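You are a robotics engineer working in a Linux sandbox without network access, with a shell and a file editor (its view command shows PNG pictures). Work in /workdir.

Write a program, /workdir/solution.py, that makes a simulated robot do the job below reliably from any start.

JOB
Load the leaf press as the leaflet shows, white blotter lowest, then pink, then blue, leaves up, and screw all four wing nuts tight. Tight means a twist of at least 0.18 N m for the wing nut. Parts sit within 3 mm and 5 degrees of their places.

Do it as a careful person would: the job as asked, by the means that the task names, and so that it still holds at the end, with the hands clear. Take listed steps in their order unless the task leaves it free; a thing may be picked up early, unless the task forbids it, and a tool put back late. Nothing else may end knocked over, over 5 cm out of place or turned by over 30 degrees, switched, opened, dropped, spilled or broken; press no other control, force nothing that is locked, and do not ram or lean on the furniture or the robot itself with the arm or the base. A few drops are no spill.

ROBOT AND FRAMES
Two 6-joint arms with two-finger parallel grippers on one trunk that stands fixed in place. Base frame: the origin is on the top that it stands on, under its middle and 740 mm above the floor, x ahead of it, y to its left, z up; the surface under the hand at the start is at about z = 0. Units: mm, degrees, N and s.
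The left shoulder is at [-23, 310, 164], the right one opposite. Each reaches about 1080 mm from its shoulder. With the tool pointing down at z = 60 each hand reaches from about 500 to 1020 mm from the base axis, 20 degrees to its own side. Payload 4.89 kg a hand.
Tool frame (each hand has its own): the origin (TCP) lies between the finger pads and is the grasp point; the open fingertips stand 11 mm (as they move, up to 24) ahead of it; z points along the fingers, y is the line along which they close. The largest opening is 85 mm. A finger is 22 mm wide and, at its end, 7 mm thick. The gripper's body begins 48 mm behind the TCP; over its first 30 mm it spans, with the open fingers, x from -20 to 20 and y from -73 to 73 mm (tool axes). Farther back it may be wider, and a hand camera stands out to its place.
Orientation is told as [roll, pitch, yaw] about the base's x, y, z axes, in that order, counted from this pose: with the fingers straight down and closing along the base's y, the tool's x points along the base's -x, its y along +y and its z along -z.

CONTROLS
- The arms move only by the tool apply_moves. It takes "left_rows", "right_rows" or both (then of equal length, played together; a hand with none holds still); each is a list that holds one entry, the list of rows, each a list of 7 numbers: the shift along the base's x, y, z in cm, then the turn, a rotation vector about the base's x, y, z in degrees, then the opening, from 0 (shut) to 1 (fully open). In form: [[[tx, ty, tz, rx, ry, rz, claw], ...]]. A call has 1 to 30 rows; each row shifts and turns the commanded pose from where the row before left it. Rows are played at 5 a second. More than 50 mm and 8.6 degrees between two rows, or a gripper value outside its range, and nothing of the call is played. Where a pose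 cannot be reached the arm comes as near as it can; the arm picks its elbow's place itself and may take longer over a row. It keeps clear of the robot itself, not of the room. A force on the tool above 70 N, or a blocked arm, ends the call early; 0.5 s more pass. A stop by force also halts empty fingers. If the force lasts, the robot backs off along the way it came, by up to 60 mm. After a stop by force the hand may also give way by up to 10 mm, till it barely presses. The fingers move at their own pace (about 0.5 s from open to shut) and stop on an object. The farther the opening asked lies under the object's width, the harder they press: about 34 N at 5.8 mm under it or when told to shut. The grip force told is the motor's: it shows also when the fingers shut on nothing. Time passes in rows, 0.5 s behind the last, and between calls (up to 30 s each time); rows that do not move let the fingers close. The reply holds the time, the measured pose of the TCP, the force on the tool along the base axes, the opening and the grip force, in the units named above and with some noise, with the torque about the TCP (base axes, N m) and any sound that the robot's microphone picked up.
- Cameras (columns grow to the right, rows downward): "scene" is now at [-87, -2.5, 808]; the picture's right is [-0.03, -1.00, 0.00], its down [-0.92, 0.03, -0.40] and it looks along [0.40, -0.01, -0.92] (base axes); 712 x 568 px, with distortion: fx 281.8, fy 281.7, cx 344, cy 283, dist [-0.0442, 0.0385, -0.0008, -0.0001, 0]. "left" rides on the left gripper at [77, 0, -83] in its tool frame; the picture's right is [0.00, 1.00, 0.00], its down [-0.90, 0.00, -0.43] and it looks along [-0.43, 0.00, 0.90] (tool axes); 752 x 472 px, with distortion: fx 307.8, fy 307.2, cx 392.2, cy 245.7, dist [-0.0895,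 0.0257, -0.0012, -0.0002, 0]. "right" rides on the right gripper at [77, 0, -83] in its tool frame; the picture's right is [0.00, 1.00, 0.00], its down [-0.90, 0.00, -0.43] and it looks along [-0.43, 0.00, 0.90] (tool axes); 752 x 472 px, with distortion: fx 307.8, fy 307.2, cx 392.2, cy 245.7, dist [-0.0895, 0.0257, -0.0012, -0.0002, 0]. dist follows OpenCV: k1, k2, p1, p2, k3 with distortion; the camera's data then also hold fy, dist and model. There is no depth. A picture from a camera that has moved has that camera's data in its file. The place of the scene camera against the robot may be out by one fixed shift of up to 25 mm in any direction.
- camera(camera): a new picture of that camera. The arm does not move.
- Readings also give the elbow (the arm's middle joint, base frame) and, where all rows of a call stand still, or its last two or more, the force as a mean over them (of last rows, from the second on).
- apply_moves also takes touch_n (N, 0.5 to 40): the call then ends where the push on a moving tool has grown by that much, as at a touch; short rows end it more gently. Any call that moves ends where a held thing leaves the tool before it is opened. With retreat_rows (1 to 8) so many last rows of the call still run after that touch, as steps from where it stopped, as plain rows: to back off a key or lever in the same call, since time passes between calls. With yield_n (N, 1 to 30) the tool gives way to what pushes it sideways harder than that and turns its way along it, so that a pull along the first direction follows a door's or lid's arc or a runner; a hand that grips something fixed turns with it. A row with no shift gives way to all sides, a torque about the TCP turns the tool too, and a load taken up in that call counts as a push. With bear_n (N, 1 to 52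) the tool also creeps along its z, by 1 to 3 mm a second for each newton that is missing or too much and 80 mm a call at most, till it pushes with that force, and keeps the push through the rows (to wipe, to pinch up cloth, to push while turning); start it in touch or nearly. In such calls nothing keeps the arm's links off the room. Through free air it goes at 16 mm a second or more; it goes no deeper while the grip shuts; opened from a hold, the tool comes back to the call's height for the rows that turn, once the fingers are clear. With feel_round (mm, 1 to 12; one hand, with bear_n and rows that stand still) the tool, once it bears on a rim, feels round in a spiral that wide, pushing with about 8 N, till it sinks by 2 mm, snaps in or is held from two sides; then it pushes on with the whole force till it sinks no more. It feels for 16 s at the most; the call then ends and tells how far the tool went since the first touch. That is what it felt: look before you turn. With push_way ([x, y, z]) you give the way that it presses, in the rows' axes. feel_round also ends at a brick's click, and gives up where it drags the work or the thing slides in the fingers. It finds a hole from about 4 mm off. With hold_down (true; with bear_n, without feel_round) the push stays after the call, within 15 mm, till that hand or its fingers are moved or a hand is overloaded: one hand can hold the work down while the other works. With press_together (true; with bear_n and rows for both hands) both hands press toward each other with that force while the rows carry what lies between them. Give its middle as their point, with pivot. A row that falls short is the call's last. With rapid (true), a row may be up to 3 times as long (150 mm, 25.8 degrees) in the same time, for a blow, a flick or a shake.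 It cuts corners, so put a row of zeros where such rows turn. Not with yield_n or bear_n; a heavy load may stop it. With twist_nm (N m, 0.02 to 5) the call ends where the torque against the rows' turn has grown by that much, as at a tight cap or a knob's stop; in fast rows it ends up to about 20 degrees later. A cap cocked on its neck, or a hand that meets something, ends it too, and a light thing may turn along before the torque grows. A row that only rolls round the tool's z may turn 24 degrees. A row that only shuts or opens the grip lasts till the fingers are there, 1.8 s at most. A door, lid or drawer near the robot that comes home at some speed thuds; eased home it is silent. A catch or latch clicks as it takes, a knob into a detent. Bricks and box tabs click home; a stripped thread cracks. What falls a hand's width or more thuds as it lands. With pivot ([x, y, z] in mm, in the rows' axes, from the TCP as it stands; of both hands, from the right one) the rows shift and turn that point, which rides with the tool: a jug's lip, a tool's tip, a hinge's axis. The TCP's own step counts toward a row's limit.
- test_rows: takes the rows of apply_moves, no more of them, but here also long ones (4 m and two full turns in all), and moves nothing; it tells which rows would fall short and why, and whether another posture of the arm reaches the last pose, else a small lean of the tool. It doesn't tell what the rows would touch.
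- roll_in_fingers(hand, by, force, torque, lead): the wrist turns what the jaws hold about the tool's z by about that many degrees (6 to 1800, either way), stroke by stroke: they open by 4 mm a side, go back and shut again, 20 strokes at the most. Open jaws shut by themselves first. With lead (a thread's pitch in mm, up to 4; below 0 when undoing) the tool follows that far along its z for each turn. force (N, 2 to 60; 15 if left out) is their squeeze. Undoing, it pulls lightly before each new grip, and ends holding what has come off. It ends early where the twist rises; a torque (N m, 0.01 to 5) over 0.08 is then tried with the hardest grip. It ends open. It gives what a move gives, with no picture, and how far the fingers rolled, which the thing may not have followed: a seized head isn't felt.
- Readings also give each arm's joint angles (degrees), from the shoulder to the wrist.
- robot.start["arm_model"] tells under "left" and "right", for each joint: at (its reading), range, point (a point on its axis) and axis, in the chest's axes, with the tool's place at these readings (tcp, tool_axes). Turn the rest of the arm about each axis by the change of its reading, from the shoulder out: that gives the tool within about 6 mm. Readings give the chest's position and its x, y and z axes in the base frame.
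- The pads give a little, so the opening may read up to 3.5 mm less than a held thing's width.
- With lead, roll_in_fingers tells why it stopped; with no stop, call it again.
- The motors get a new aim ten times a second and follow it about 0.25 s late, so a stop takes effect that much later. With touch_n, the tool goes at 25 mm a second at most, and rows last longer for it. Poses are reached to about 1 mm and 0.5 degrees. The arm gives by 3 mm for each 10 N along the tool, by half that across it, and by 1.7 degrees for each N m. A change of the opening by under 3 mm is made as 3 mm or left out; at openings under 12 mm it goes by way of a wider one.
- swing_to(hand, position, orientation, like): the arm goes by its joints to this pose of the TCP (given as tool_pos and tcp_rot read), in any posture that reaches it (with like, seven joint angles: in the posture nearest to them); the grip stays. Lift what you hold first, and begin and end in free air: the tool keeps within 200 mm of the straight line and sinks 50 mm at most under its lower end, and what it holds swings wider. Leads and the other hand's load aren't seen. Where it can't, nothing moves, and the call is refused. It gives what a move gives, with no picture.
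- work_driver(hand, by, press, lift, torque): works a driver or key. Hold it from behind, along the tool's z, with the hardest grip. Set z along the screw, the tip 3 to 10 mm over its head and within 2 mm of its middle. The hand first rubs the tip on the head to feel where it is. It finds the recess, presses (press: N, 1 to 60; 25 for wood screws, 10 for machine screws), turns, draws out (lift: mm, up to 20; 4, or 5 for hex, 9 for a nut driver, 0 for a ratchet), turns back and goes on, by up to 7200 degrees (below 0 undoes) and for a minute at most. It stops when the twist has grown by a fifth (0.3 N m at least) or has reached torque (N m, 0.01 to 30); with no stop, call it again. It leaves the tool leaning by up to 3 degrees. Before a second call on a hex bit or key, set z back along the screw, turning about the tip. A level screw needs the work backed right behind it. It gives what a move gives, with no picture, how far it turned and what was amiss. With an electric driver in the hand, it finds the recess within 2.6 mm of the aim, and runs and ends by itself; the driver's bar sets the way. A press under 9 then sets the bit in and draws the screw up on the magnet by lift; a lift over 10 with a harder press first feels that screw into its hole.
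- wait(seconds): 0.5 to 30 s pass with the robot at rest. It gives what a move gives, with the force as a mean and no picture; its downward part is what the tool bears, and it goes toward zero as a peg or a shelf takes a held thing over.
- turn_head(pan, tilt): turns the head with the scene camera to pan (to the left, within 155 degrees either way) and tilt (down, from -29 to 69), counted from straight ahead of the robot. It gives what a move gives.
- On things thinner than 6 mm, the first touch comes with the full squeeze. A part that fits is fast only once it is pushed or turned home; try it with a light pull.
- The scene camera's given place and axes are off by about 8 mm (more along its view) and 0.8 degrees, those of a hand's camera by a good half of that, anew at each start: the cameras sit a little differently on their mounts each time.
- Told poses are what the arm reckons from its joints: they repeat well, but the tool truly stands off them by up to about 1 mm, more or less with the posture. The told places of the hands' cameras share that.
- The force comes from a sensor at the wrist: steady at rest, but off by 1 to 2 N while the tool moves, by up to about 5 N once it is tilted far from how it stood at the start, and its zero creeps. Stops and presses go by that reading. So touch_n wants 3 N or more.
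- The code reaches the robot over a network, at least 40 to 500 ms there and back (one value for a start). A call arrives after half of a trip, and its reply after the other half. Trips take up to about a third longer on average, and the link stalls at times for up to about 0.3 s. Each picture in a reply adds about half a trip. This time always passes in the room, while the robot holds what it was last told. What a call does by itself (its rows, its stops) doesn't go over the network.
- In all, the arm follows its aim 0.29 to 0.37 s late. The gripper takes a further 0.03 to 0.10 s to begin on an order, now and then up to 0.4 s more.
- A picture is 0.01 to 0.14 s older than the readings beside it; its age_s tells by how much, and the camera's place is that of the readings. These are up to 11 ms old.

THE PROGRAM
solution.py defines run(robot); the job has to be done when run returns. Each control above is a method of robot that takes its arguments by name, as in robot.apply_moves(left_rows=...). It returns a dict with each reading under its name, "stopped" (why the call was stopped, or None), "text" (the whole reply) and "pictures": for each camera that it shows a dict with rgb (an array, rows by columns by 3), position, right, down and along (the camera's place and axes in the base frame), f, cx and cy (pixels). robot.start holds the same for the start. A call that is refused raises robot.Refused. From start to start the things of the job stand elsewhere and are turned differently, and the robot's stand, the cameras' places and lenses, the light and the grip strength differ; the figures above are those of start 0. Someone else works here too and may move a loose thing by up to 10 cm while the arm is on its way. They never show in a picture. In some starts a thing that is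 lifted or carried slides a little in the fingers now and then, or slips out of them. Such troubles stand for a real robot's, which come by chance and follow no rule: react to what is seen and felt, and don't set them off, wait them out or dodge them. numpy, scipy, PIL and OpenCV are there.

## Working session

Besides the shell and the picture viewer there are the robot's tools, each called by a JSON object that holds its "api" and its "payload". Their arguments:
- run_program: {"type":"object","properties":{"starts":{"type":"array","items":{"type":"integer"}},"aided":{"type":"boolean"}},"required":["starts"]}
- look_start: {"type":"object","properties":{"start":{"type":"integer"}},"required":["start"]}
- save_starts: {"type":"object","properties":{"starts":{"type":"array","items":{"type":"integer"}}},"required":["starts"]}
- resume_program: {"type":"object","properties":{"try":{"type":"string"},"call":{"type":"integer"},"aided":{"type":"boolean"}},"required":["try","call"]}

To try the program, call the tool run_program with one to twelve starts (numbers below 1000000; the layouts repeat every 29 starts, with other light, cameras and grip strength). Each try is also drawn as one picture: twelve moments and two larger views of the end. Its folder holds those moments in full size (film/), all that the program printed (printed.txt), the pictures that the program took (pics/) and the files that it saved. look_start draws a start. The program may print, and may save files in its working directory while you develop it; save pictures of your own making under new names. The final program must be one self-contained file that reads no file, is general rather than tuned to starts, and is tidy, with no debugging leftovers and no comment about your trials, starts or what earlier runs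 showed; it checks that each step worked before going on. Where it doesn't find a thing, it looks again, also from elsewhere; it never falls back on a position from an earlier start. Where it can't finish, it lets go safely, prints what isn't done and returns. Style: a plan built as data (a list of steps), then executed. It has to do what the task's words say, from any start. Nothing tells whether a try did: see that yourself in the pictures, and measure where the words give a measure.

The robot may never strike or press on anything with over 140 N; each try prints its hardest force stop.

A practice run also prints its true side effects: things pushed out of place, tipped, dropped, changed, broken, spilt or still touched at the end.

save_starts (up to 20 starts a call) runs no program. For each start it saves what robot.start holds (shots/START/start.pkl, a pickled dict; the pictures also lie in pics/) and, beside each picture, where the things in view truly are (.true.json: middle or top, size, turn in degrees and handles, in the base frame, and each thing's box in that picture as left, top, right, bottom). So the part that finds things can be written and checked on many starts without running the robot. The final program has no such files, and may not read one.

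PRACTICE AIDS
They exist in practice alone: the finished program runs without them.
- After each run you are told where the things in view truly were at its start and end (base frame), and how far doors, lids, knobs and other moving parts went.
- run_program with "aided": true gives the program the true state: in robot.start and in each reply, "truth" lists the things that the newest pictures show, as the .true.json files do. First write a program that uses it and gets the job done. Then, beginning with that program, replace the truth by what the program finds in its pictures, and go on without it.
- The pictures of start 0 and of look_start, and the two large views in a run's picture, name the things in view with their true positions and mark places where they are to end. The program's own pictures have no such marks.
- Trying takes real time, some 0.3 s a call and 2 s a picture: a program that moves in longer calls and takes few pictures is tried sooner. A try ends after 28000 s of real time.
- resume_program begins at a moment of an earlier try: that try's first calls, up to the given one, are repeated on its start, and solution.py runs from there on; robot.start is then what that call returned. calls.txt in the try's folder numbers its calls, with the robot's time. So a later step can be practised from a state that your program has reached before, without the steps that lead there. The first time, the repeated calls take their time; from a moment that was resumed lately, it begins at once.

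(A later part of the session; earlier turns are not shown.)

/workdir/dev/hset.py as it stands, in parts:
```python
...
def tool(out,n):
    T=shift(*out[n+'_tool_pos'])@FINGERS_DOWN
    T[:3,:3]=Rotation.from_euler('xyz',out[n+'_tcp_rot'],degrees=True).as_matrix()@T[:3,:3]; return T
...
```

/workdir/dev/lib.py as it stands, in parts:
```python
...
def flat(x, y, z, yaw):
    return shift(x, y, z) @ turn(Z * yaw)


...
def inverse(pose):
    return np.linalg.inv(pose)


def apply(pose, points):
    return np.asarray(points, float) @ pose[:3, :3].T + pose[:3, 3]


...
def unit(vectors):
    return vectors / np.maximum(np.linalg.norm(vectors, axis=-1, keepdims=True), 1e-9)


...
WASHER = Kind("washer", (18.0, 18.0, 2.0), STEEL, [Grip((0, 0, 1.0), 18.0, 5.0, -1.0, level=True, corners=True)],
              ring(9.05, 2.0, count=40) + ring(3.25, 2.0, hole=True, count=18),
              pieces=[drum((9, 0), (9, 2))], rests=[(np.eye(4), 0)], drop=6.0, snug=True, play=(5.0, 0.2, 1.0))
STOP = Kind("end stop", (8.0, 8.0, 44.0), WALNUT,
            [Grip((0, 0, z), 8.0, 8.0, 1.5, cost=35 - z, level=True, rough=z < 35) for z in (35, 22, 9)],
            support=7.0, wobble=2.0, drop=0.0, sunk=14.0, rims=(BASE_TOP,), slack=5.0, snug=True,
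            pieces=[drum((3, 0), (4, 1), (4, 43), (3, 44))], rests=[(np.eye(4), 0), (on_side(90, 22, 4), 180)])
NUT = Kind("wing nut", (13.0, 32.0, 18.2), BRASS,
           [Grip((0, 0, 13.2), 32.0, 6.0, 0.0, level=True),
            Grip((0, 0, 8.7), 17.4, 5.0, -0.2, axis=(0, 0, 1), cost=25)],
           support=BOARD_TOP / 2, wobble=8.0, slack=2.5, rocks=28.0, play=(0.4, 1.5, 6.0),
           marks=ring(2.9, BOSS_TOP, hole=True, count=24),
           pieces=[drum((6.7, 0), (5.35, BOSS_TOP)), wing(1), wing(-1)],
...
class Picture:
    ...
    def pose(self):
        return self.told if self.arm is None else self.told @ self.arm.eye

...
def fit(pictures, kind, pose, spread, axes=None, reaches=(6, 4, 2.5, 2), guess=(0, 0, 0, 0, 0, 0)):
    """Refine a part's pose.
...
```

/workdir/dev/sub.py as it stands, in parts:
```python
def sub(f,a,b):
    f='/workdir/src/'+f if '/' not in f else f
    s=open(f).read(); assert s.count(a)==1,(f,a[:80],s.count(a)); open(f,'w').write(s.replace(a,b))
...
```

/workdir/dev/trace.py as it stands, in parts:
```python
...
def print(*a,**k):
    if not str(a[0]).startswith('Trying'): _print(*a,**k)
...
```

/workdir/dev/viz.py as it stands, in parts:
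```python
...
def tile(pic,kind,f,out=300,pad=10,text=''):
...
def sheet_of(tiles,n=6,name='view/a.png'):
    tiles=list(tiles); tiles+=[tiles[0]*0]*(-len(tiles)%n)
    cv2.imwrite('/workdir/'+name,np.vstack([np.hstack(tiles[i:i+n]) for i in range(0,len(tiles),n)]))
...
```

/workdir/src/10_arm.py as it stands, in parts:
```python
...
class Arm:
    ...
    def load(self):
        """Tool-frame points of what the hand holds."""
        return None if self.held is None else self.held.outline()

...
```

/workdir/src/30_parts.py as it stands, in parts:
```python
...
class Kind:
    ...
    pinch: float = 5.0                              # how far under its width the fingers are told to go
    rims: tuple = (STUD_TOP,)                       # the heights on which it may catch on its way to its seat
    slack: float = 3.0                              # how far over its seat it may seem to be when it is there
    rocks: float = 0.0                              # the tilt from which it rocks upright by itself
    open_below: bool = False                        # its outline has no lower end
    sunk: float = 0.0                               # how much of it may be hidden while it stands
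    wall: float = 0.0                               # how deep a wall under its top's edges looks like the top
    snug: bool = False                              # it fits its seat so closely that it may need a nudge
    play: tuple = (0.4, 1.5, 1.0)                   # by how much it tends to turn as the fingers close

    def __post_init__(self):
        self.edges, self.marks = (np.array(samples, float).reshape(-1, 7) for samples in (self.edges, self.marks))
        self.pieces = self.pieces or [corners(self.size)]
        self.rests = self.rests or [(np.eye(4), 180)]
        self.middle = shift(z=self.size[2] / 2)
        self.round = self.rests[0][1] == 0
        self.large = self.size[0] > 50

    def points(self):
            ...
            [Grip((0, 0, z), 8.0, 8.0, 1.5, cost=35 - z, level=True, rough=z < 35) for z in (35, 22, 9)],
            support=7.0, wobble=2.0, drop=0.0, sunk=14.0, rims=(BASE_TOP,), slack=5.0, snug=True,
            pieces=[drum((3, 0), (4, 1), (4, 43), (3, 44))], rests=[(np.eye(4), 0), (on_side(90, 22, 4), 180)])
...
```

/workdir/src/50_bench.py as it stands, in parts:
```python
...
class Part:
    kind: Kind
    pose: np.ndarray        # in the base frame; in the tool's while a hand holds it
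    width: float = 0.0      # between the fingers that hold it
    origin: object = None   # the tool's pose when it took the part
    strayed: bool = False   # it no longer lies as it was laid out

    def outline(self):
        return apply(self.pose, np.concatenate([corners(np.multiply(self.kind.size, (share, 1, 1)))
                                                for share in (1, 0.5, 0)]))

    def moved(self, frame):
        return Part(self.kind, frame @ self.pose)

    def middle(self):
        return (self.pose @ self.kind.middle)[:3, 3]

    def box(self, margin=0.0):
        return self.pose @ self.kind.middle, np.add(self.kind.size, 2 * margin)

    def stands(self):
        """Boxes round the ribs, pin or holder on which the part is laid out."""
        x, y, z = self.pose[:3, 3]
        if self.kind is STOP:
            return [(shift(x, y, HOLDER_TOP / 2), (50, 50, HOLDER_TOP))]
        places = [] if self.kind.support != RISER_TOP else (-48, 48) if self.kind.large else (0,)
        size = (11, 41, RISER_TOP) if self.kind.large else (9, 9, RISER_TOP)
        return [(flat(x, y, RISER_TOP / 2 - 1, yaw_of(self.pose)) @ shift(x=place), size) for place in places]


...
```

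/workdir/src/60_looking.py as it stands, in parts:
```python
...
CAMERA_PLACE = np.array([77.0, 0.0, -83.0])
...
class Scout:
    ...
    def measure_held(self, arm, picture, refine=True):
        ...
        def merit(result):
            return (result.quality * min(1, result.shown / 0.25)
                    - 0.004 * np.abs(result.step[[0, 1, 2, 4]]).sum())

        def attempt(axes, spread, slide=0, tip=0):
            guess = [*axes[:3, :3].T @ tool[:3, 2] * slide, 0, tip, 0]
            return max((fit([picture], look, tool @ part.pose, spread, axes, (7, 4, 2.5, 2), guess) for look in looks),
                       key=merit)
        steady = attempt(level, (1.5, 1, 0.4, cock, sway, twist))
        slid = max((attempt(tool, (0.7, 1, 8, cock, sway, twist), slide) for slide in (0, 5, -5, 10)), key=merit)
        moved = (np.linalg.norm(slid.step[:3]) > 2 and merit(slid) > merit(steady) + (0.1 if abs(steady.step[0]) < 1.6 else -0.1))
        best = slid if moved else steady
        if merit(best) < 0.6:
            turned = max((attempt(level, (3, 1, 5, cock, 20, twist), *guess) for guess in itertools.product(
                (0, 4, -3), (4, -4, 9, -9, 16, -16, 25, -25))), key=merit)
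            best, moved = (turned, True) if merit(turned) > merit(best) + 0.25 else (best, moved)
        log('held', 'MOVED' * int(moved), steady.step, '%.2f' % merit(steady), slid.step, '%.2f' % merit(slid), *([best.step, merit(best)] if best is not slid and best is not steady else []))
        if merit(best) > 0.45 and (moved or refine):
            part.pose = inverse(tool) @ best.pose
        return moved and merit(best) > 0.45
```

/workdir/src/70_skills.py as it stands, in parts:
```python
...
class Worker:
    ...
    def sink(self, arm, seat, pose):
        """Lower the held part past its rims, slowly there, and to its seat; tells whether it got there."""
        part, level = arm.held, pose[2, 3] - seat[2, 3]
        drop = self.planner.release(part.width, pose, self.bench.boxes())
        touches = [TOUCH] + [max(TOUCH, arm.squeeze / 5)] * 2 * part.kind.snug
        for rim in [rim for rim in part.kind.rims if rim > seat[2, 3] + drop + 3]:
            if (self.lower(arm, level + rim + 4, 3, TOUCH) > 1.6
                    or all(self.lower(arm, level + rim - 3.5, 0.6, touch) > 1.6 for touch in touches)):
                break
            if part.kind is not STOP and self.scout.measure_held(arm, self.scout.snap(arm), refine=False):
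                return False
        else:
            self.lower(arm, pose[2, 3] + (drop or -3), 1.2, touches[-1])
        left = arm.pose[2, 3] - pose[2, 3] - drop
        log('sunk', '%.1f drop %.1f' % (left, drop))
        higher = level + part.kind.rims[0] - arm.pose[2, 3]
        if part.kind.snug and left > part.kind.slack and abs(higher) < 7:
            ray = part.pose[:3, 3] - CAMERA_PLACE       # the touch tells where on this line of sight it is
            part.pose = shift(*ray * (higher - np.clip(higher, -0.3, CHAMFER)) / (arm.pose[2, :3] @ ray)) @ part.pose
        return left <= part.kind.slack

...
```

```bash
cd /workdir && cat > /tmp/b6.py <<'EOF'
from off import *
G=pickle.load(open('/tmp/stopset.pkl','rb'))
T=[]
for i,ks in ((31,(0,1,2,3)),(16,(0,1)),(30,(0,1)),(12,(1,))):
    g=G[i]
    for k in ks:
        P=g['pics'][k][1]; P.rgb=np.float32(P.rgb); tool=P.tool
        level = flat(0, 0, 0, np.degrees(np.arctan2(-tool[0, 1], tool[1, 1])))
        out=[]
        for tip in (0,-4,-8,4,8):
            f=fit([P],STOP,tool@g['pose'],(1.5,1,.1,.4,4,1),level,(7,4,2.5,2),(0,0,0,0,tip,0))
            q=apply(inverse(level),f.pose[:3,3]-(tool@g['pose'])[:3,3])
            out.append('%.2f x%.1f t%.1f tip%.1f'%(f.quality,f.step[0],f.step[4],q[0]))
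            if tip in (0,-8) : T.append(tile(P,STOP,f,250,10,f'{i}.{k}'))
        print(i,k,' | '.join(out))
sheet_of(T,6,'view/a.png')
EOF
dev/py /tmp/b6.py
```

```text
31 0 0.82 x-0.2 t-2.3 tip0.6 | 0.72 x0.3 t-4.1 tip1.9 | 0.72 x0.3 t-4.1 tip1.9 | 0.82 x-0.2 t-2.3 tip0.6 | 0.70 x-0.2 t-2.5 tip0.7
31 1 0.70 x0.1 t-2.4 tip1.0 | 0.74 x0.1 t-2.4 tip1.0 | 0.74 x0.2 t-2.7 tip1.2 | 0.81 x-0.1 t-2.0 tip0.7 | 0.96 x-0.7 t0.1 tip-0.7
31 2 0.73 x-0.2 t0.3 tip-0.4 | 0.77 x0.8 t-3.3 tip2.1 | 0.71 x0.7 t-3.0 tip1.9 | 0.69 x-0.3 t0.4 tip-0.4 | 0.77 x-0.2 t0.2 tip-0.3
31 3 0.71 x0.1 t-2.1 tip0.9 | 0.76 x0.6 t-3.7 tip2.0 | 0.83 x0.9 t-4.6 tip2.6 | 0.79 x-0.9 t0.9 tip-1.2 | 0.83 x-0.9 t0.9 tip-1.2
16 0 1.00 x-0.3 t-0.2 tip-0.2 | 1.00 x-0.3 t-0.2 tip-0.2 | 1.00 x-0.3 t-0.2 tip-0.2 | 1.00 x-0.3 t-0.2 tip-0.2 | 1.00 x-0.3 t-0.2 tip-0.2
16 1 0.94 x-0.0 t-1.1 tip0.4 | 0.90 x-0.0 t-1.1 tip0.4 | 0.90 x-0.0 t-1.1 tip0.4 | 0.94 x-0.0 t-1.1 tip0.4 | 0.90 x-0.0 t-1.1 tip0.4
30 0 1.00 x1.0 t-0.3 tip1.2 | 1.00 x1.0 t-0.3 tip1.2 | 1.00 x1.0 t-0.3 tip1.2 | 1.00 x1.0 t-0.3 tip1.2 | 1.00 x1.0 t-0.3 tip1.2
30 1 0.78 x1.3 t-0.1 tip1.3 | 0.78 x1.3 t-0.1 tip1.3 | 0.78 x1.4 t-0.5 tip1.6 | 0.78 x1.3 t-0.1 tip1.3 | 0.78 x1.3 t-0.2 tip1.4
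12 1 0.72 x0.1 t-0.5 tip0.3 | 0.72 x0.2 t-0.5 tip0.3 | 0.73 x0.2 t-0.5 tip0.3 | 0.72 x0.1 t-0.5 tip0.3 | 0.78 x-1.8 t6.2 tip-4.2
```

View /workdir/view/a.png

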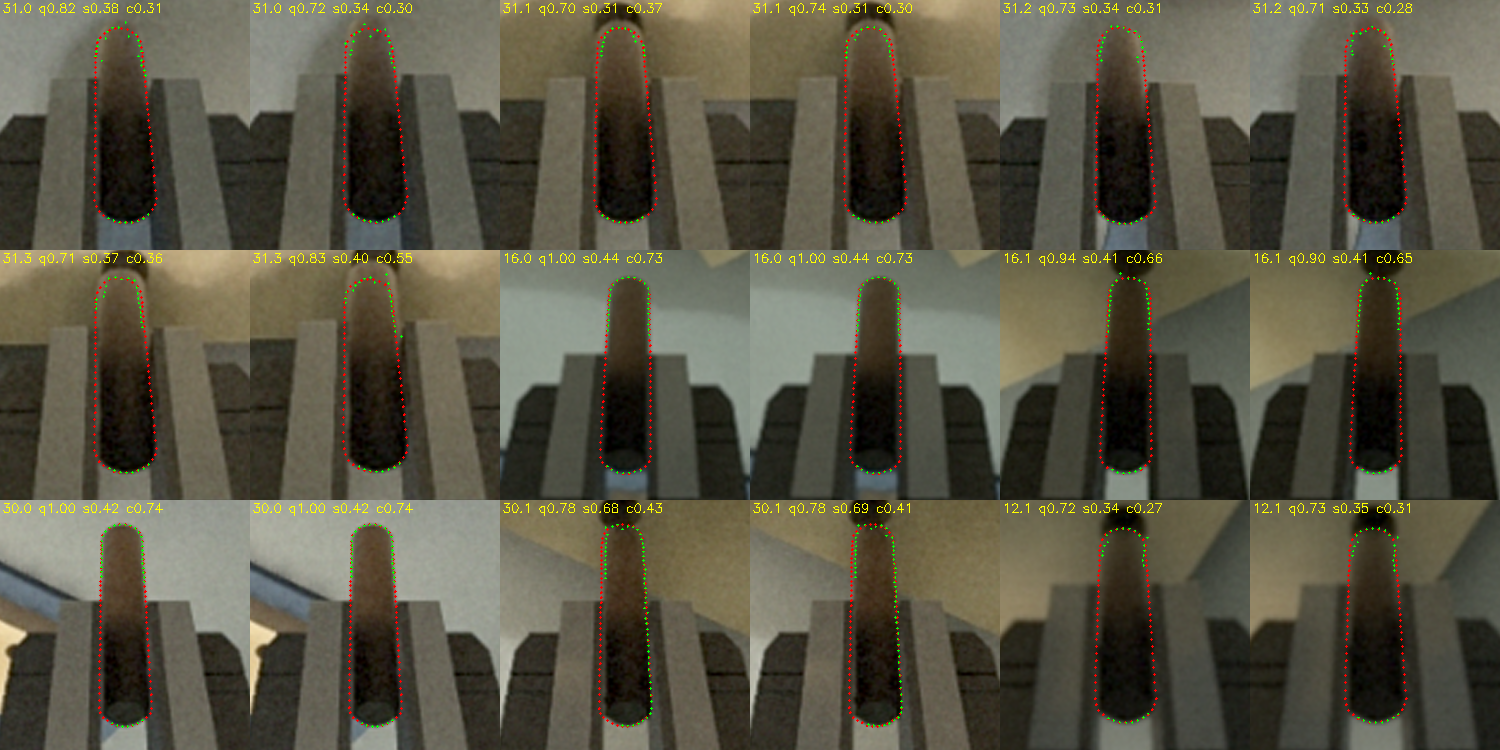

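```bash
cd /workdir && ls /tmp/wset.pkl && cat > /tmp/b7.py <<'EOF'
from off import *
for what,kind in (('stop',STOP),('nut',NUT),('w',WASHER)):
    G=pickle.load(open(f'/tmp/{what}set.pkl','rb')); out=[]
    for i,g in enumerate(G):
        s=[]
        for n,P in g['pics'][:2]:
            P.rgb=np.float32(P.rgb); tool=P.tool
            level = flat(0, 0, 0, np.degrees(np.arctan2(-tool[0, 1], tool[1, 1])))
            f=fit([P],kind,tool@g['pose'],(1.5,1,.1,*kind.play),level,(7,4,2.5,2))
            q=apply(inverse(level),f.pose[:3,3]-(tool@g['pose'])[:3,3])
            s.append((f.quality,f.colour,*q[:2]))
        e=[e for e in g['events'] if e[0]=='sunk']
        if what=='stop':
            T=e[0][3]; q=apply(T,g['pose'][:3,3]); x=unit(T[:3,0]*(1,1,0)); b=unit(T[:3,1]*(1,1,0))
            print(i,g['lean'],e[0][1],'prior off %.1f %.1f'%(q@x,q@b),' | '.join('q%.2f c%.2f %.1f %.1f'%v for v in s))
        out+= [v[1] for v in s]
    print(what,np.percentile(out,[0,5,10,25,50]).round(2))
EOF
dev/py /tmp/b7.py
```

```text
/tmp/wset.pkl
0 0 -0.1 prior off -0.0 0.1 q1.00 c0.25 -0.1 -0.3 | q0.87 c0.37 -0.3 -0.4
1 0 9.3 prior off 0.1 -0.2 q1.00 c0.27 -0.3 -0.0 | q0.87 c0.20 -0.3 -0.3
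2 0 0.9 prior off -0.2 -0.9 q0.97 c0.50 0.1 0.8 | q0.68 c0.57 -0.4 -0.3
3 0 0.3 prior off -1.4 0.9 q0.83 c0.59 -1.0 -0.5 | q0.82 c0.69 -1.0 -0.7
4 0 -0.2 prior off 1.3 -0.5 q1.00 c0.32 1.6 0.4 | q0.74 c0.45 1.5 0.2
5 0 9.4 prior off 0.6 0.3 q0.96 c0.34 0.6 -0.4 | q0.85 c0.46 0.8 -0.6
6 0 -0.4 prior off -0.7 0.1 q1.00 c0.24 -0.2 -0.1 | q0.57 c0.33 -0.4 -0.7
7 0 9.6 prior off -0.2 -0.3 q0.74 c0.48 -0.2 0.7 | q0.97 c0.30 -0.2 0.3
8 0 14.1 prior off 0.6 -1.5 q0.78 c0.34 0.8 -0.3 | q0.68 c0.40 0.7 -0.1
9 -10 -0.8 prior off 0.3 -0.3 q1.00 c0.75 0.6 0.6 | q0.71 c0.40 0.9 0.3
10 0 8.8 prior off 0.8 -0.2 q0.85 c0.39 1.1 1.0 | q0.74 c0.45 1.0 0.6
11 0 9.3 prior off 0.4 -0.3 q1.00 c0.15 0.4 0.1 | q0.73 c0.48 0.1 -0.1
12 0 10.6 prior off 1.2 0.8 q0.81 c0.20 1.0 -0.6 | q0.72 c0.27 0.3 -0.3
13 0 -0.9 prior off 0.2 -0.4 q1.00 c0.25 0.1 0.2 | q0.83 c0.42 -0.3 0.2
14 0 -0.2 prior off 0.2 -1.1 q0.67 c0.45 0.4 0.8 | q0.86 c0.51 0.4 0.5
15 0 -0.1 prior off -0.3 1.1 q0.74 c0.48 -0.2 -0.4 | q0.86 c0.40 -0.4 -1.1
16 -10 9.5 prior off -0.5 -1.0 q1.00 c0.73 -0.2 0.2 | q0.94 c0.68 0.3 -0.1
17 10 -0.3 prior off 1.0 -0.5 q1.00 c0.17 1.2 0.1 | q1.00 c0.25 0.8 0.1
18 -10 -0.1 prior off 1.0 -0.1 q0.74 c0.45 1.0 0.1 | q0.72 c0.34 1.1 -0.4
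19 0 -0.9 prior off -0.4 0.4 q1.00 c0.35 -0.0 -0.3 | q0.59 c0.50 -0.4 -0.7
20 0 -0.4 prior off 1.2 -0.3 q1.00 c0.35 1.8 0.1 | q0.78 c0.45 1.5 -0.1
21 -18 0.3 prior off 0.4 -0.7 q0.84 c0.85 0.4 0.1 | q0.98 c0.67 0.5 -0.0
22 -10 0.5 prior off 1.0 -0.6 q1.00 c0.76 1.0 0.3 | q0.97 c0.59 0.9 0.5
23 0 0.7 prior off 0.5 0.4 q1.00 c0.31 0.7 -0.3 | q0.79 c0.49 0.8 -0.8
24 -10 -0.5 prior off 0.0 0.5 q0.80 c0.63 0.1 -0.9 | q0.86 c0.74 0.7 -0.7
25 -10 -0.8 prior off 0.2 0.6 q1.00 c0.71 1.2 0.0 | q0.86 c0.55 0.9 0.0
26 -10 0.2 prior off 0.7 0.4 q0.97 c0.58 0.6 -0.6 | q0.91 c0.73 0.2 -0.3
27 0 -3.5 prior off 0.5 0.2 q1.00 c0.22 1.0 0.1 | q0.64 c0.31 0.9 -0.3
28 0 -0.4 prior off 0.7 0.7 q0.80 c0.31 0.6 -0.5 | q0.80 c0.37 0.5 -0.5
29 0 -0.7 prior off 1.3 0.4 q0.85 c0.22 1.5 -0.3 | q1.00 c0.50 1.3 -0.5
30 -10 -0.8 prior off 0.7 -0.2 q1.00 c0.73 1.2 -0.3 | q0.78 c0.43 1.3 -1.2
31 0 9.9 prior off 0.9 0.2 q0.77 c0.25 -0.6 -0.3 | q0.75 c0.40 0.9 0.7
stop [0.1 0.2 0.2 0.3 0.4]
nut [0.8 0.9 0.9 0.9 0.9]
w [0.6 0.9 0.9 0.9 1. ]
```

```bash
cd /workdir && cat > /tmp/e3.py <<'EOF'
from sub import *
sub('src/60_looking.py','(1.5, 1, 0.4, cock','(1.5, 1, 0.1, cock')
sub('src/60_looking.py','''        if merit(best) > 0.45 and (moved or refine):
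            part.pose = inverse(tool) @ best.pose
        return moved and merit(best) > 0.45
''','''        if merit(best) > part.kind.least_fit and (moved or refine):
            part.pose, part.sighted = inverse(tool) @ best.pose, merit(best) > 0.8
        return moved and merit(best) > part.kind.least_fit
''')
sub('src/50_bench.py','''    strayed: bool = False   # it no longer lies as it was laid out
''','''    strayed: bool = False   # it no longer lies as it was laid out
    sighted: bool = False   # its pose in the hand rests on a clear view of it
''')
sub('src/30_parts.py','''    play: tuple = (0.4, 1.5, 1.0)                   # by how much it tends to turn as the fingers close
''','''    play: tuple = (0.4, 1.5, 1.0)                   # by how much it tends to turn as the fingers close
    least_fit: float = 0.45                         # how well it must fit a picture in the hand for that to count
''')
sub('src/30_parts.py','slack=5.0, snug=True,','slack=5.0, snug=True, least_fit=0.88,')
sub('src/70_skills.py','''        if part.kind.snug and left > part.kind.slack and abs(higher) < 7:
            ray = part.pose[:3, 3] - CAMERA_PLACE       # the touch tells where on this line of sight it is
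''','''        if not part.kind.large and left > part.kind.slack and abs(higher) < 7:
            ray = part.pose[:3, 3] - CAMERA_PLACE if part.sighted else Z    # the touch tells where on this line it is
''')
EOF
dev/py /tmp/e3.py; dev/build.sh dev/trace.py dev/r1.py; sed -i 's/ray=a.held.pose\[:3,3\]-CAMERA_PLACE;/ray=a.held.pose[:3,3]-CAMERA_PLACE if a.held.sighted else Z;/' /tmp/a5.py; dev/py /tmp/a5.py > /tmp/w.txt & sed -i "s/^V=.*/V={'cur':variant()}/" /tmp/b5.py; dev/py /tmp/b5.py stop; wait; cut -c1-150 /tmp/w.txt
```

```text
1 0  |  (0.4 -0.2 z12.4) OK(-0.5 -0.2 z3.0)
5 0  |  (-0.1 -0.1 z12.4) OK(-0.4 0.3 z2.8)
7 0  |  (-0.2 -0.3 z12.7) OK(-1.1 -0.4 z2.5)
8 0  |  (0.6 -1.5 z13.3) OK(0.5 0.4 z2.4)
10 0  |  (0.8 -0.2 z11.9) OK(0.8 -0.9 z2.0)
16 -10  |  (-0.3 -0.8 z12.6) (-0.4 -0.5 z12.5) (-0.4 -1.3 z13.1)
31 0  |  (0.9 0.2 z12.9) (0.4 -0.7 z13.4) (-0.1 1.6 z13.3)
cur [-0.1 -0. ] [0.6 0.5] [1.4 1.1]
0 0  OK(0.8 -0.0 z63.3 t4)
1 -10  OK(0.4 -0.3 z59.4 t1)
2 0  OK(-0.1 -0.4 z59.8 t3)
3 -10  OK(-0.1 0.0 z60.7 t1)
4 0  OK(-0.1 -0.3 z61.1 t3)
5 -10  M (0.9 0.5 z66.7 t6) (0.9 0.2 z67.1 t8) (1.0 1.4 z67.0 t7)
6 0  OK(-0.5 -0.1 z59.6 t1)
7 -10  M OK(1.2 -0.1 z61.2 t4)
8 0  OK(-0.6 0.1 z61.0 t3)
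9 0  OK(0.6 0.1 z60.1 t1)
10 0  OK(-0.6 -0.0 z60.7 t4)
11 0  OK(-0.2 -0.0 z59.7 t3)
12 10  OK(0.4 0.4 z60.3 t3)
13 10 
14 25  OK(-0.4 -0.3 z59.7 t2)
15 18  OK(0.4 -0.5 z56.4 t1)
16 0  OK(-0.6 -0.3 z60.0 t4)
17 -25 
18 18  OK(-0.0 0.3 z56.0 t1)
19 -18  OK(0.7 -0.2 z56.5 t2)
20 -10  (-0.0 0.1 z66.5 t3) (0.1 0.0 z66.5 t3) (1.3 -1.0 z67.8 t2) OK(-0.1 0.3 z59.8 t2)
21 40  OK(0.3 -0.4 z56.0 t1)
22 0 
23 -18  OK(-0.1 -0.4 z56.0 t1)
24 0 
25 0  M (-0.6 0.5 z69.5 t5)
26 -10  (-0.1 -0.2 z71.0 t5) (-3.5 -0.4 z67.8 t7)
27 -18  (-0.1 -0.4 z66.8 t3) OK(-0.3 -0.5 z60.2 t3)
28 18  (-0.4 0.8 z67.8 t1) OK(-0.0 -0.3 z59.6 t1)
29 -10  (0.2 -0.4 z67.0 t4) OK(0.2 -0.1 z60.4 t1)
30 0  (-0.1 -0.3 z65.4 t3) (0.7 0.7 z67.6 t6) (2.1 -0.2 z68.6 t8)
31 0  M OK(-0.4 -0.1 z62.3 t1)
32 0  (0.1 0.5 z67.7 t3) OK(-0.5 -0.2 z60.3 t2)
33 -10  OK(0.2 -0.2 z59.9 t1)
34 -18  (-2.2 0.1 z67.8 t4) (-1.4 0.4 z67.0 t4) (-2.6 0.7 z68.1 t5) OK(-0.9 -0.4 z60.3 t4)
35 -25  (-0.9 -0.3 z67.5 t2) (-0.4 -0.1 z67.0 t3) (-1.3 -1.5 z68.2 t2) OK(-0.4 0.5 z60.5 t4)
36 -18  M (4.3 0.1 z68.3 t5) M OK(-0.1 0.1 z59.5 t4)
37 10  OK(-0.3 -0.6 z60.6 t1)
38 0  OK(-0.1 -0.2 z60.6 t2)
39 0  OK(-0.1 -0.3 z59.8 t5)
40 -10  (-1.0 0.9 z67.9 t3) (-2.4 -0.1 z68.2 t2) (-1.9 0.6 z67.9 t3) OK(-0.4 -0.2 z60.7 t2)
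41 -18  OK(-1.4 -0.7 z59.2 t6)
42 -25  (-3.6 0.1 z67.5 t8) (-4.4 0.2 z67.7 t10) (-4.8 0.7 z67.7 t10) (-3.7 0.0 z67.7 t8)
43 -32  (7.8 0.0 z66.1 t2) M
```

```bash
cd /workdir && ls && wc -l src/* solution.py && cat dev/build.sh
```

```text
__pycache__
dev
pics
runs
shots
solution.py
src
start0
view
   111 src/00_head.py
   199 src/10_arm.py
   250 src/20_motion.py
   225 src/30_parts.py
   388 src/40_vision.py
   157 src/50_bench.py
   264 src/55_planner.py
   280 src/60_looking.py
   486 src/70_skills.py
    54 src/80_plan.py
  2480 solution.py
  4894 total
#!/bin/bash
cd /workdir; cat src/*.py "$@" > solution.py; cat src/*.py > dev/lib.py; python3 -m py_compile solution.py
```

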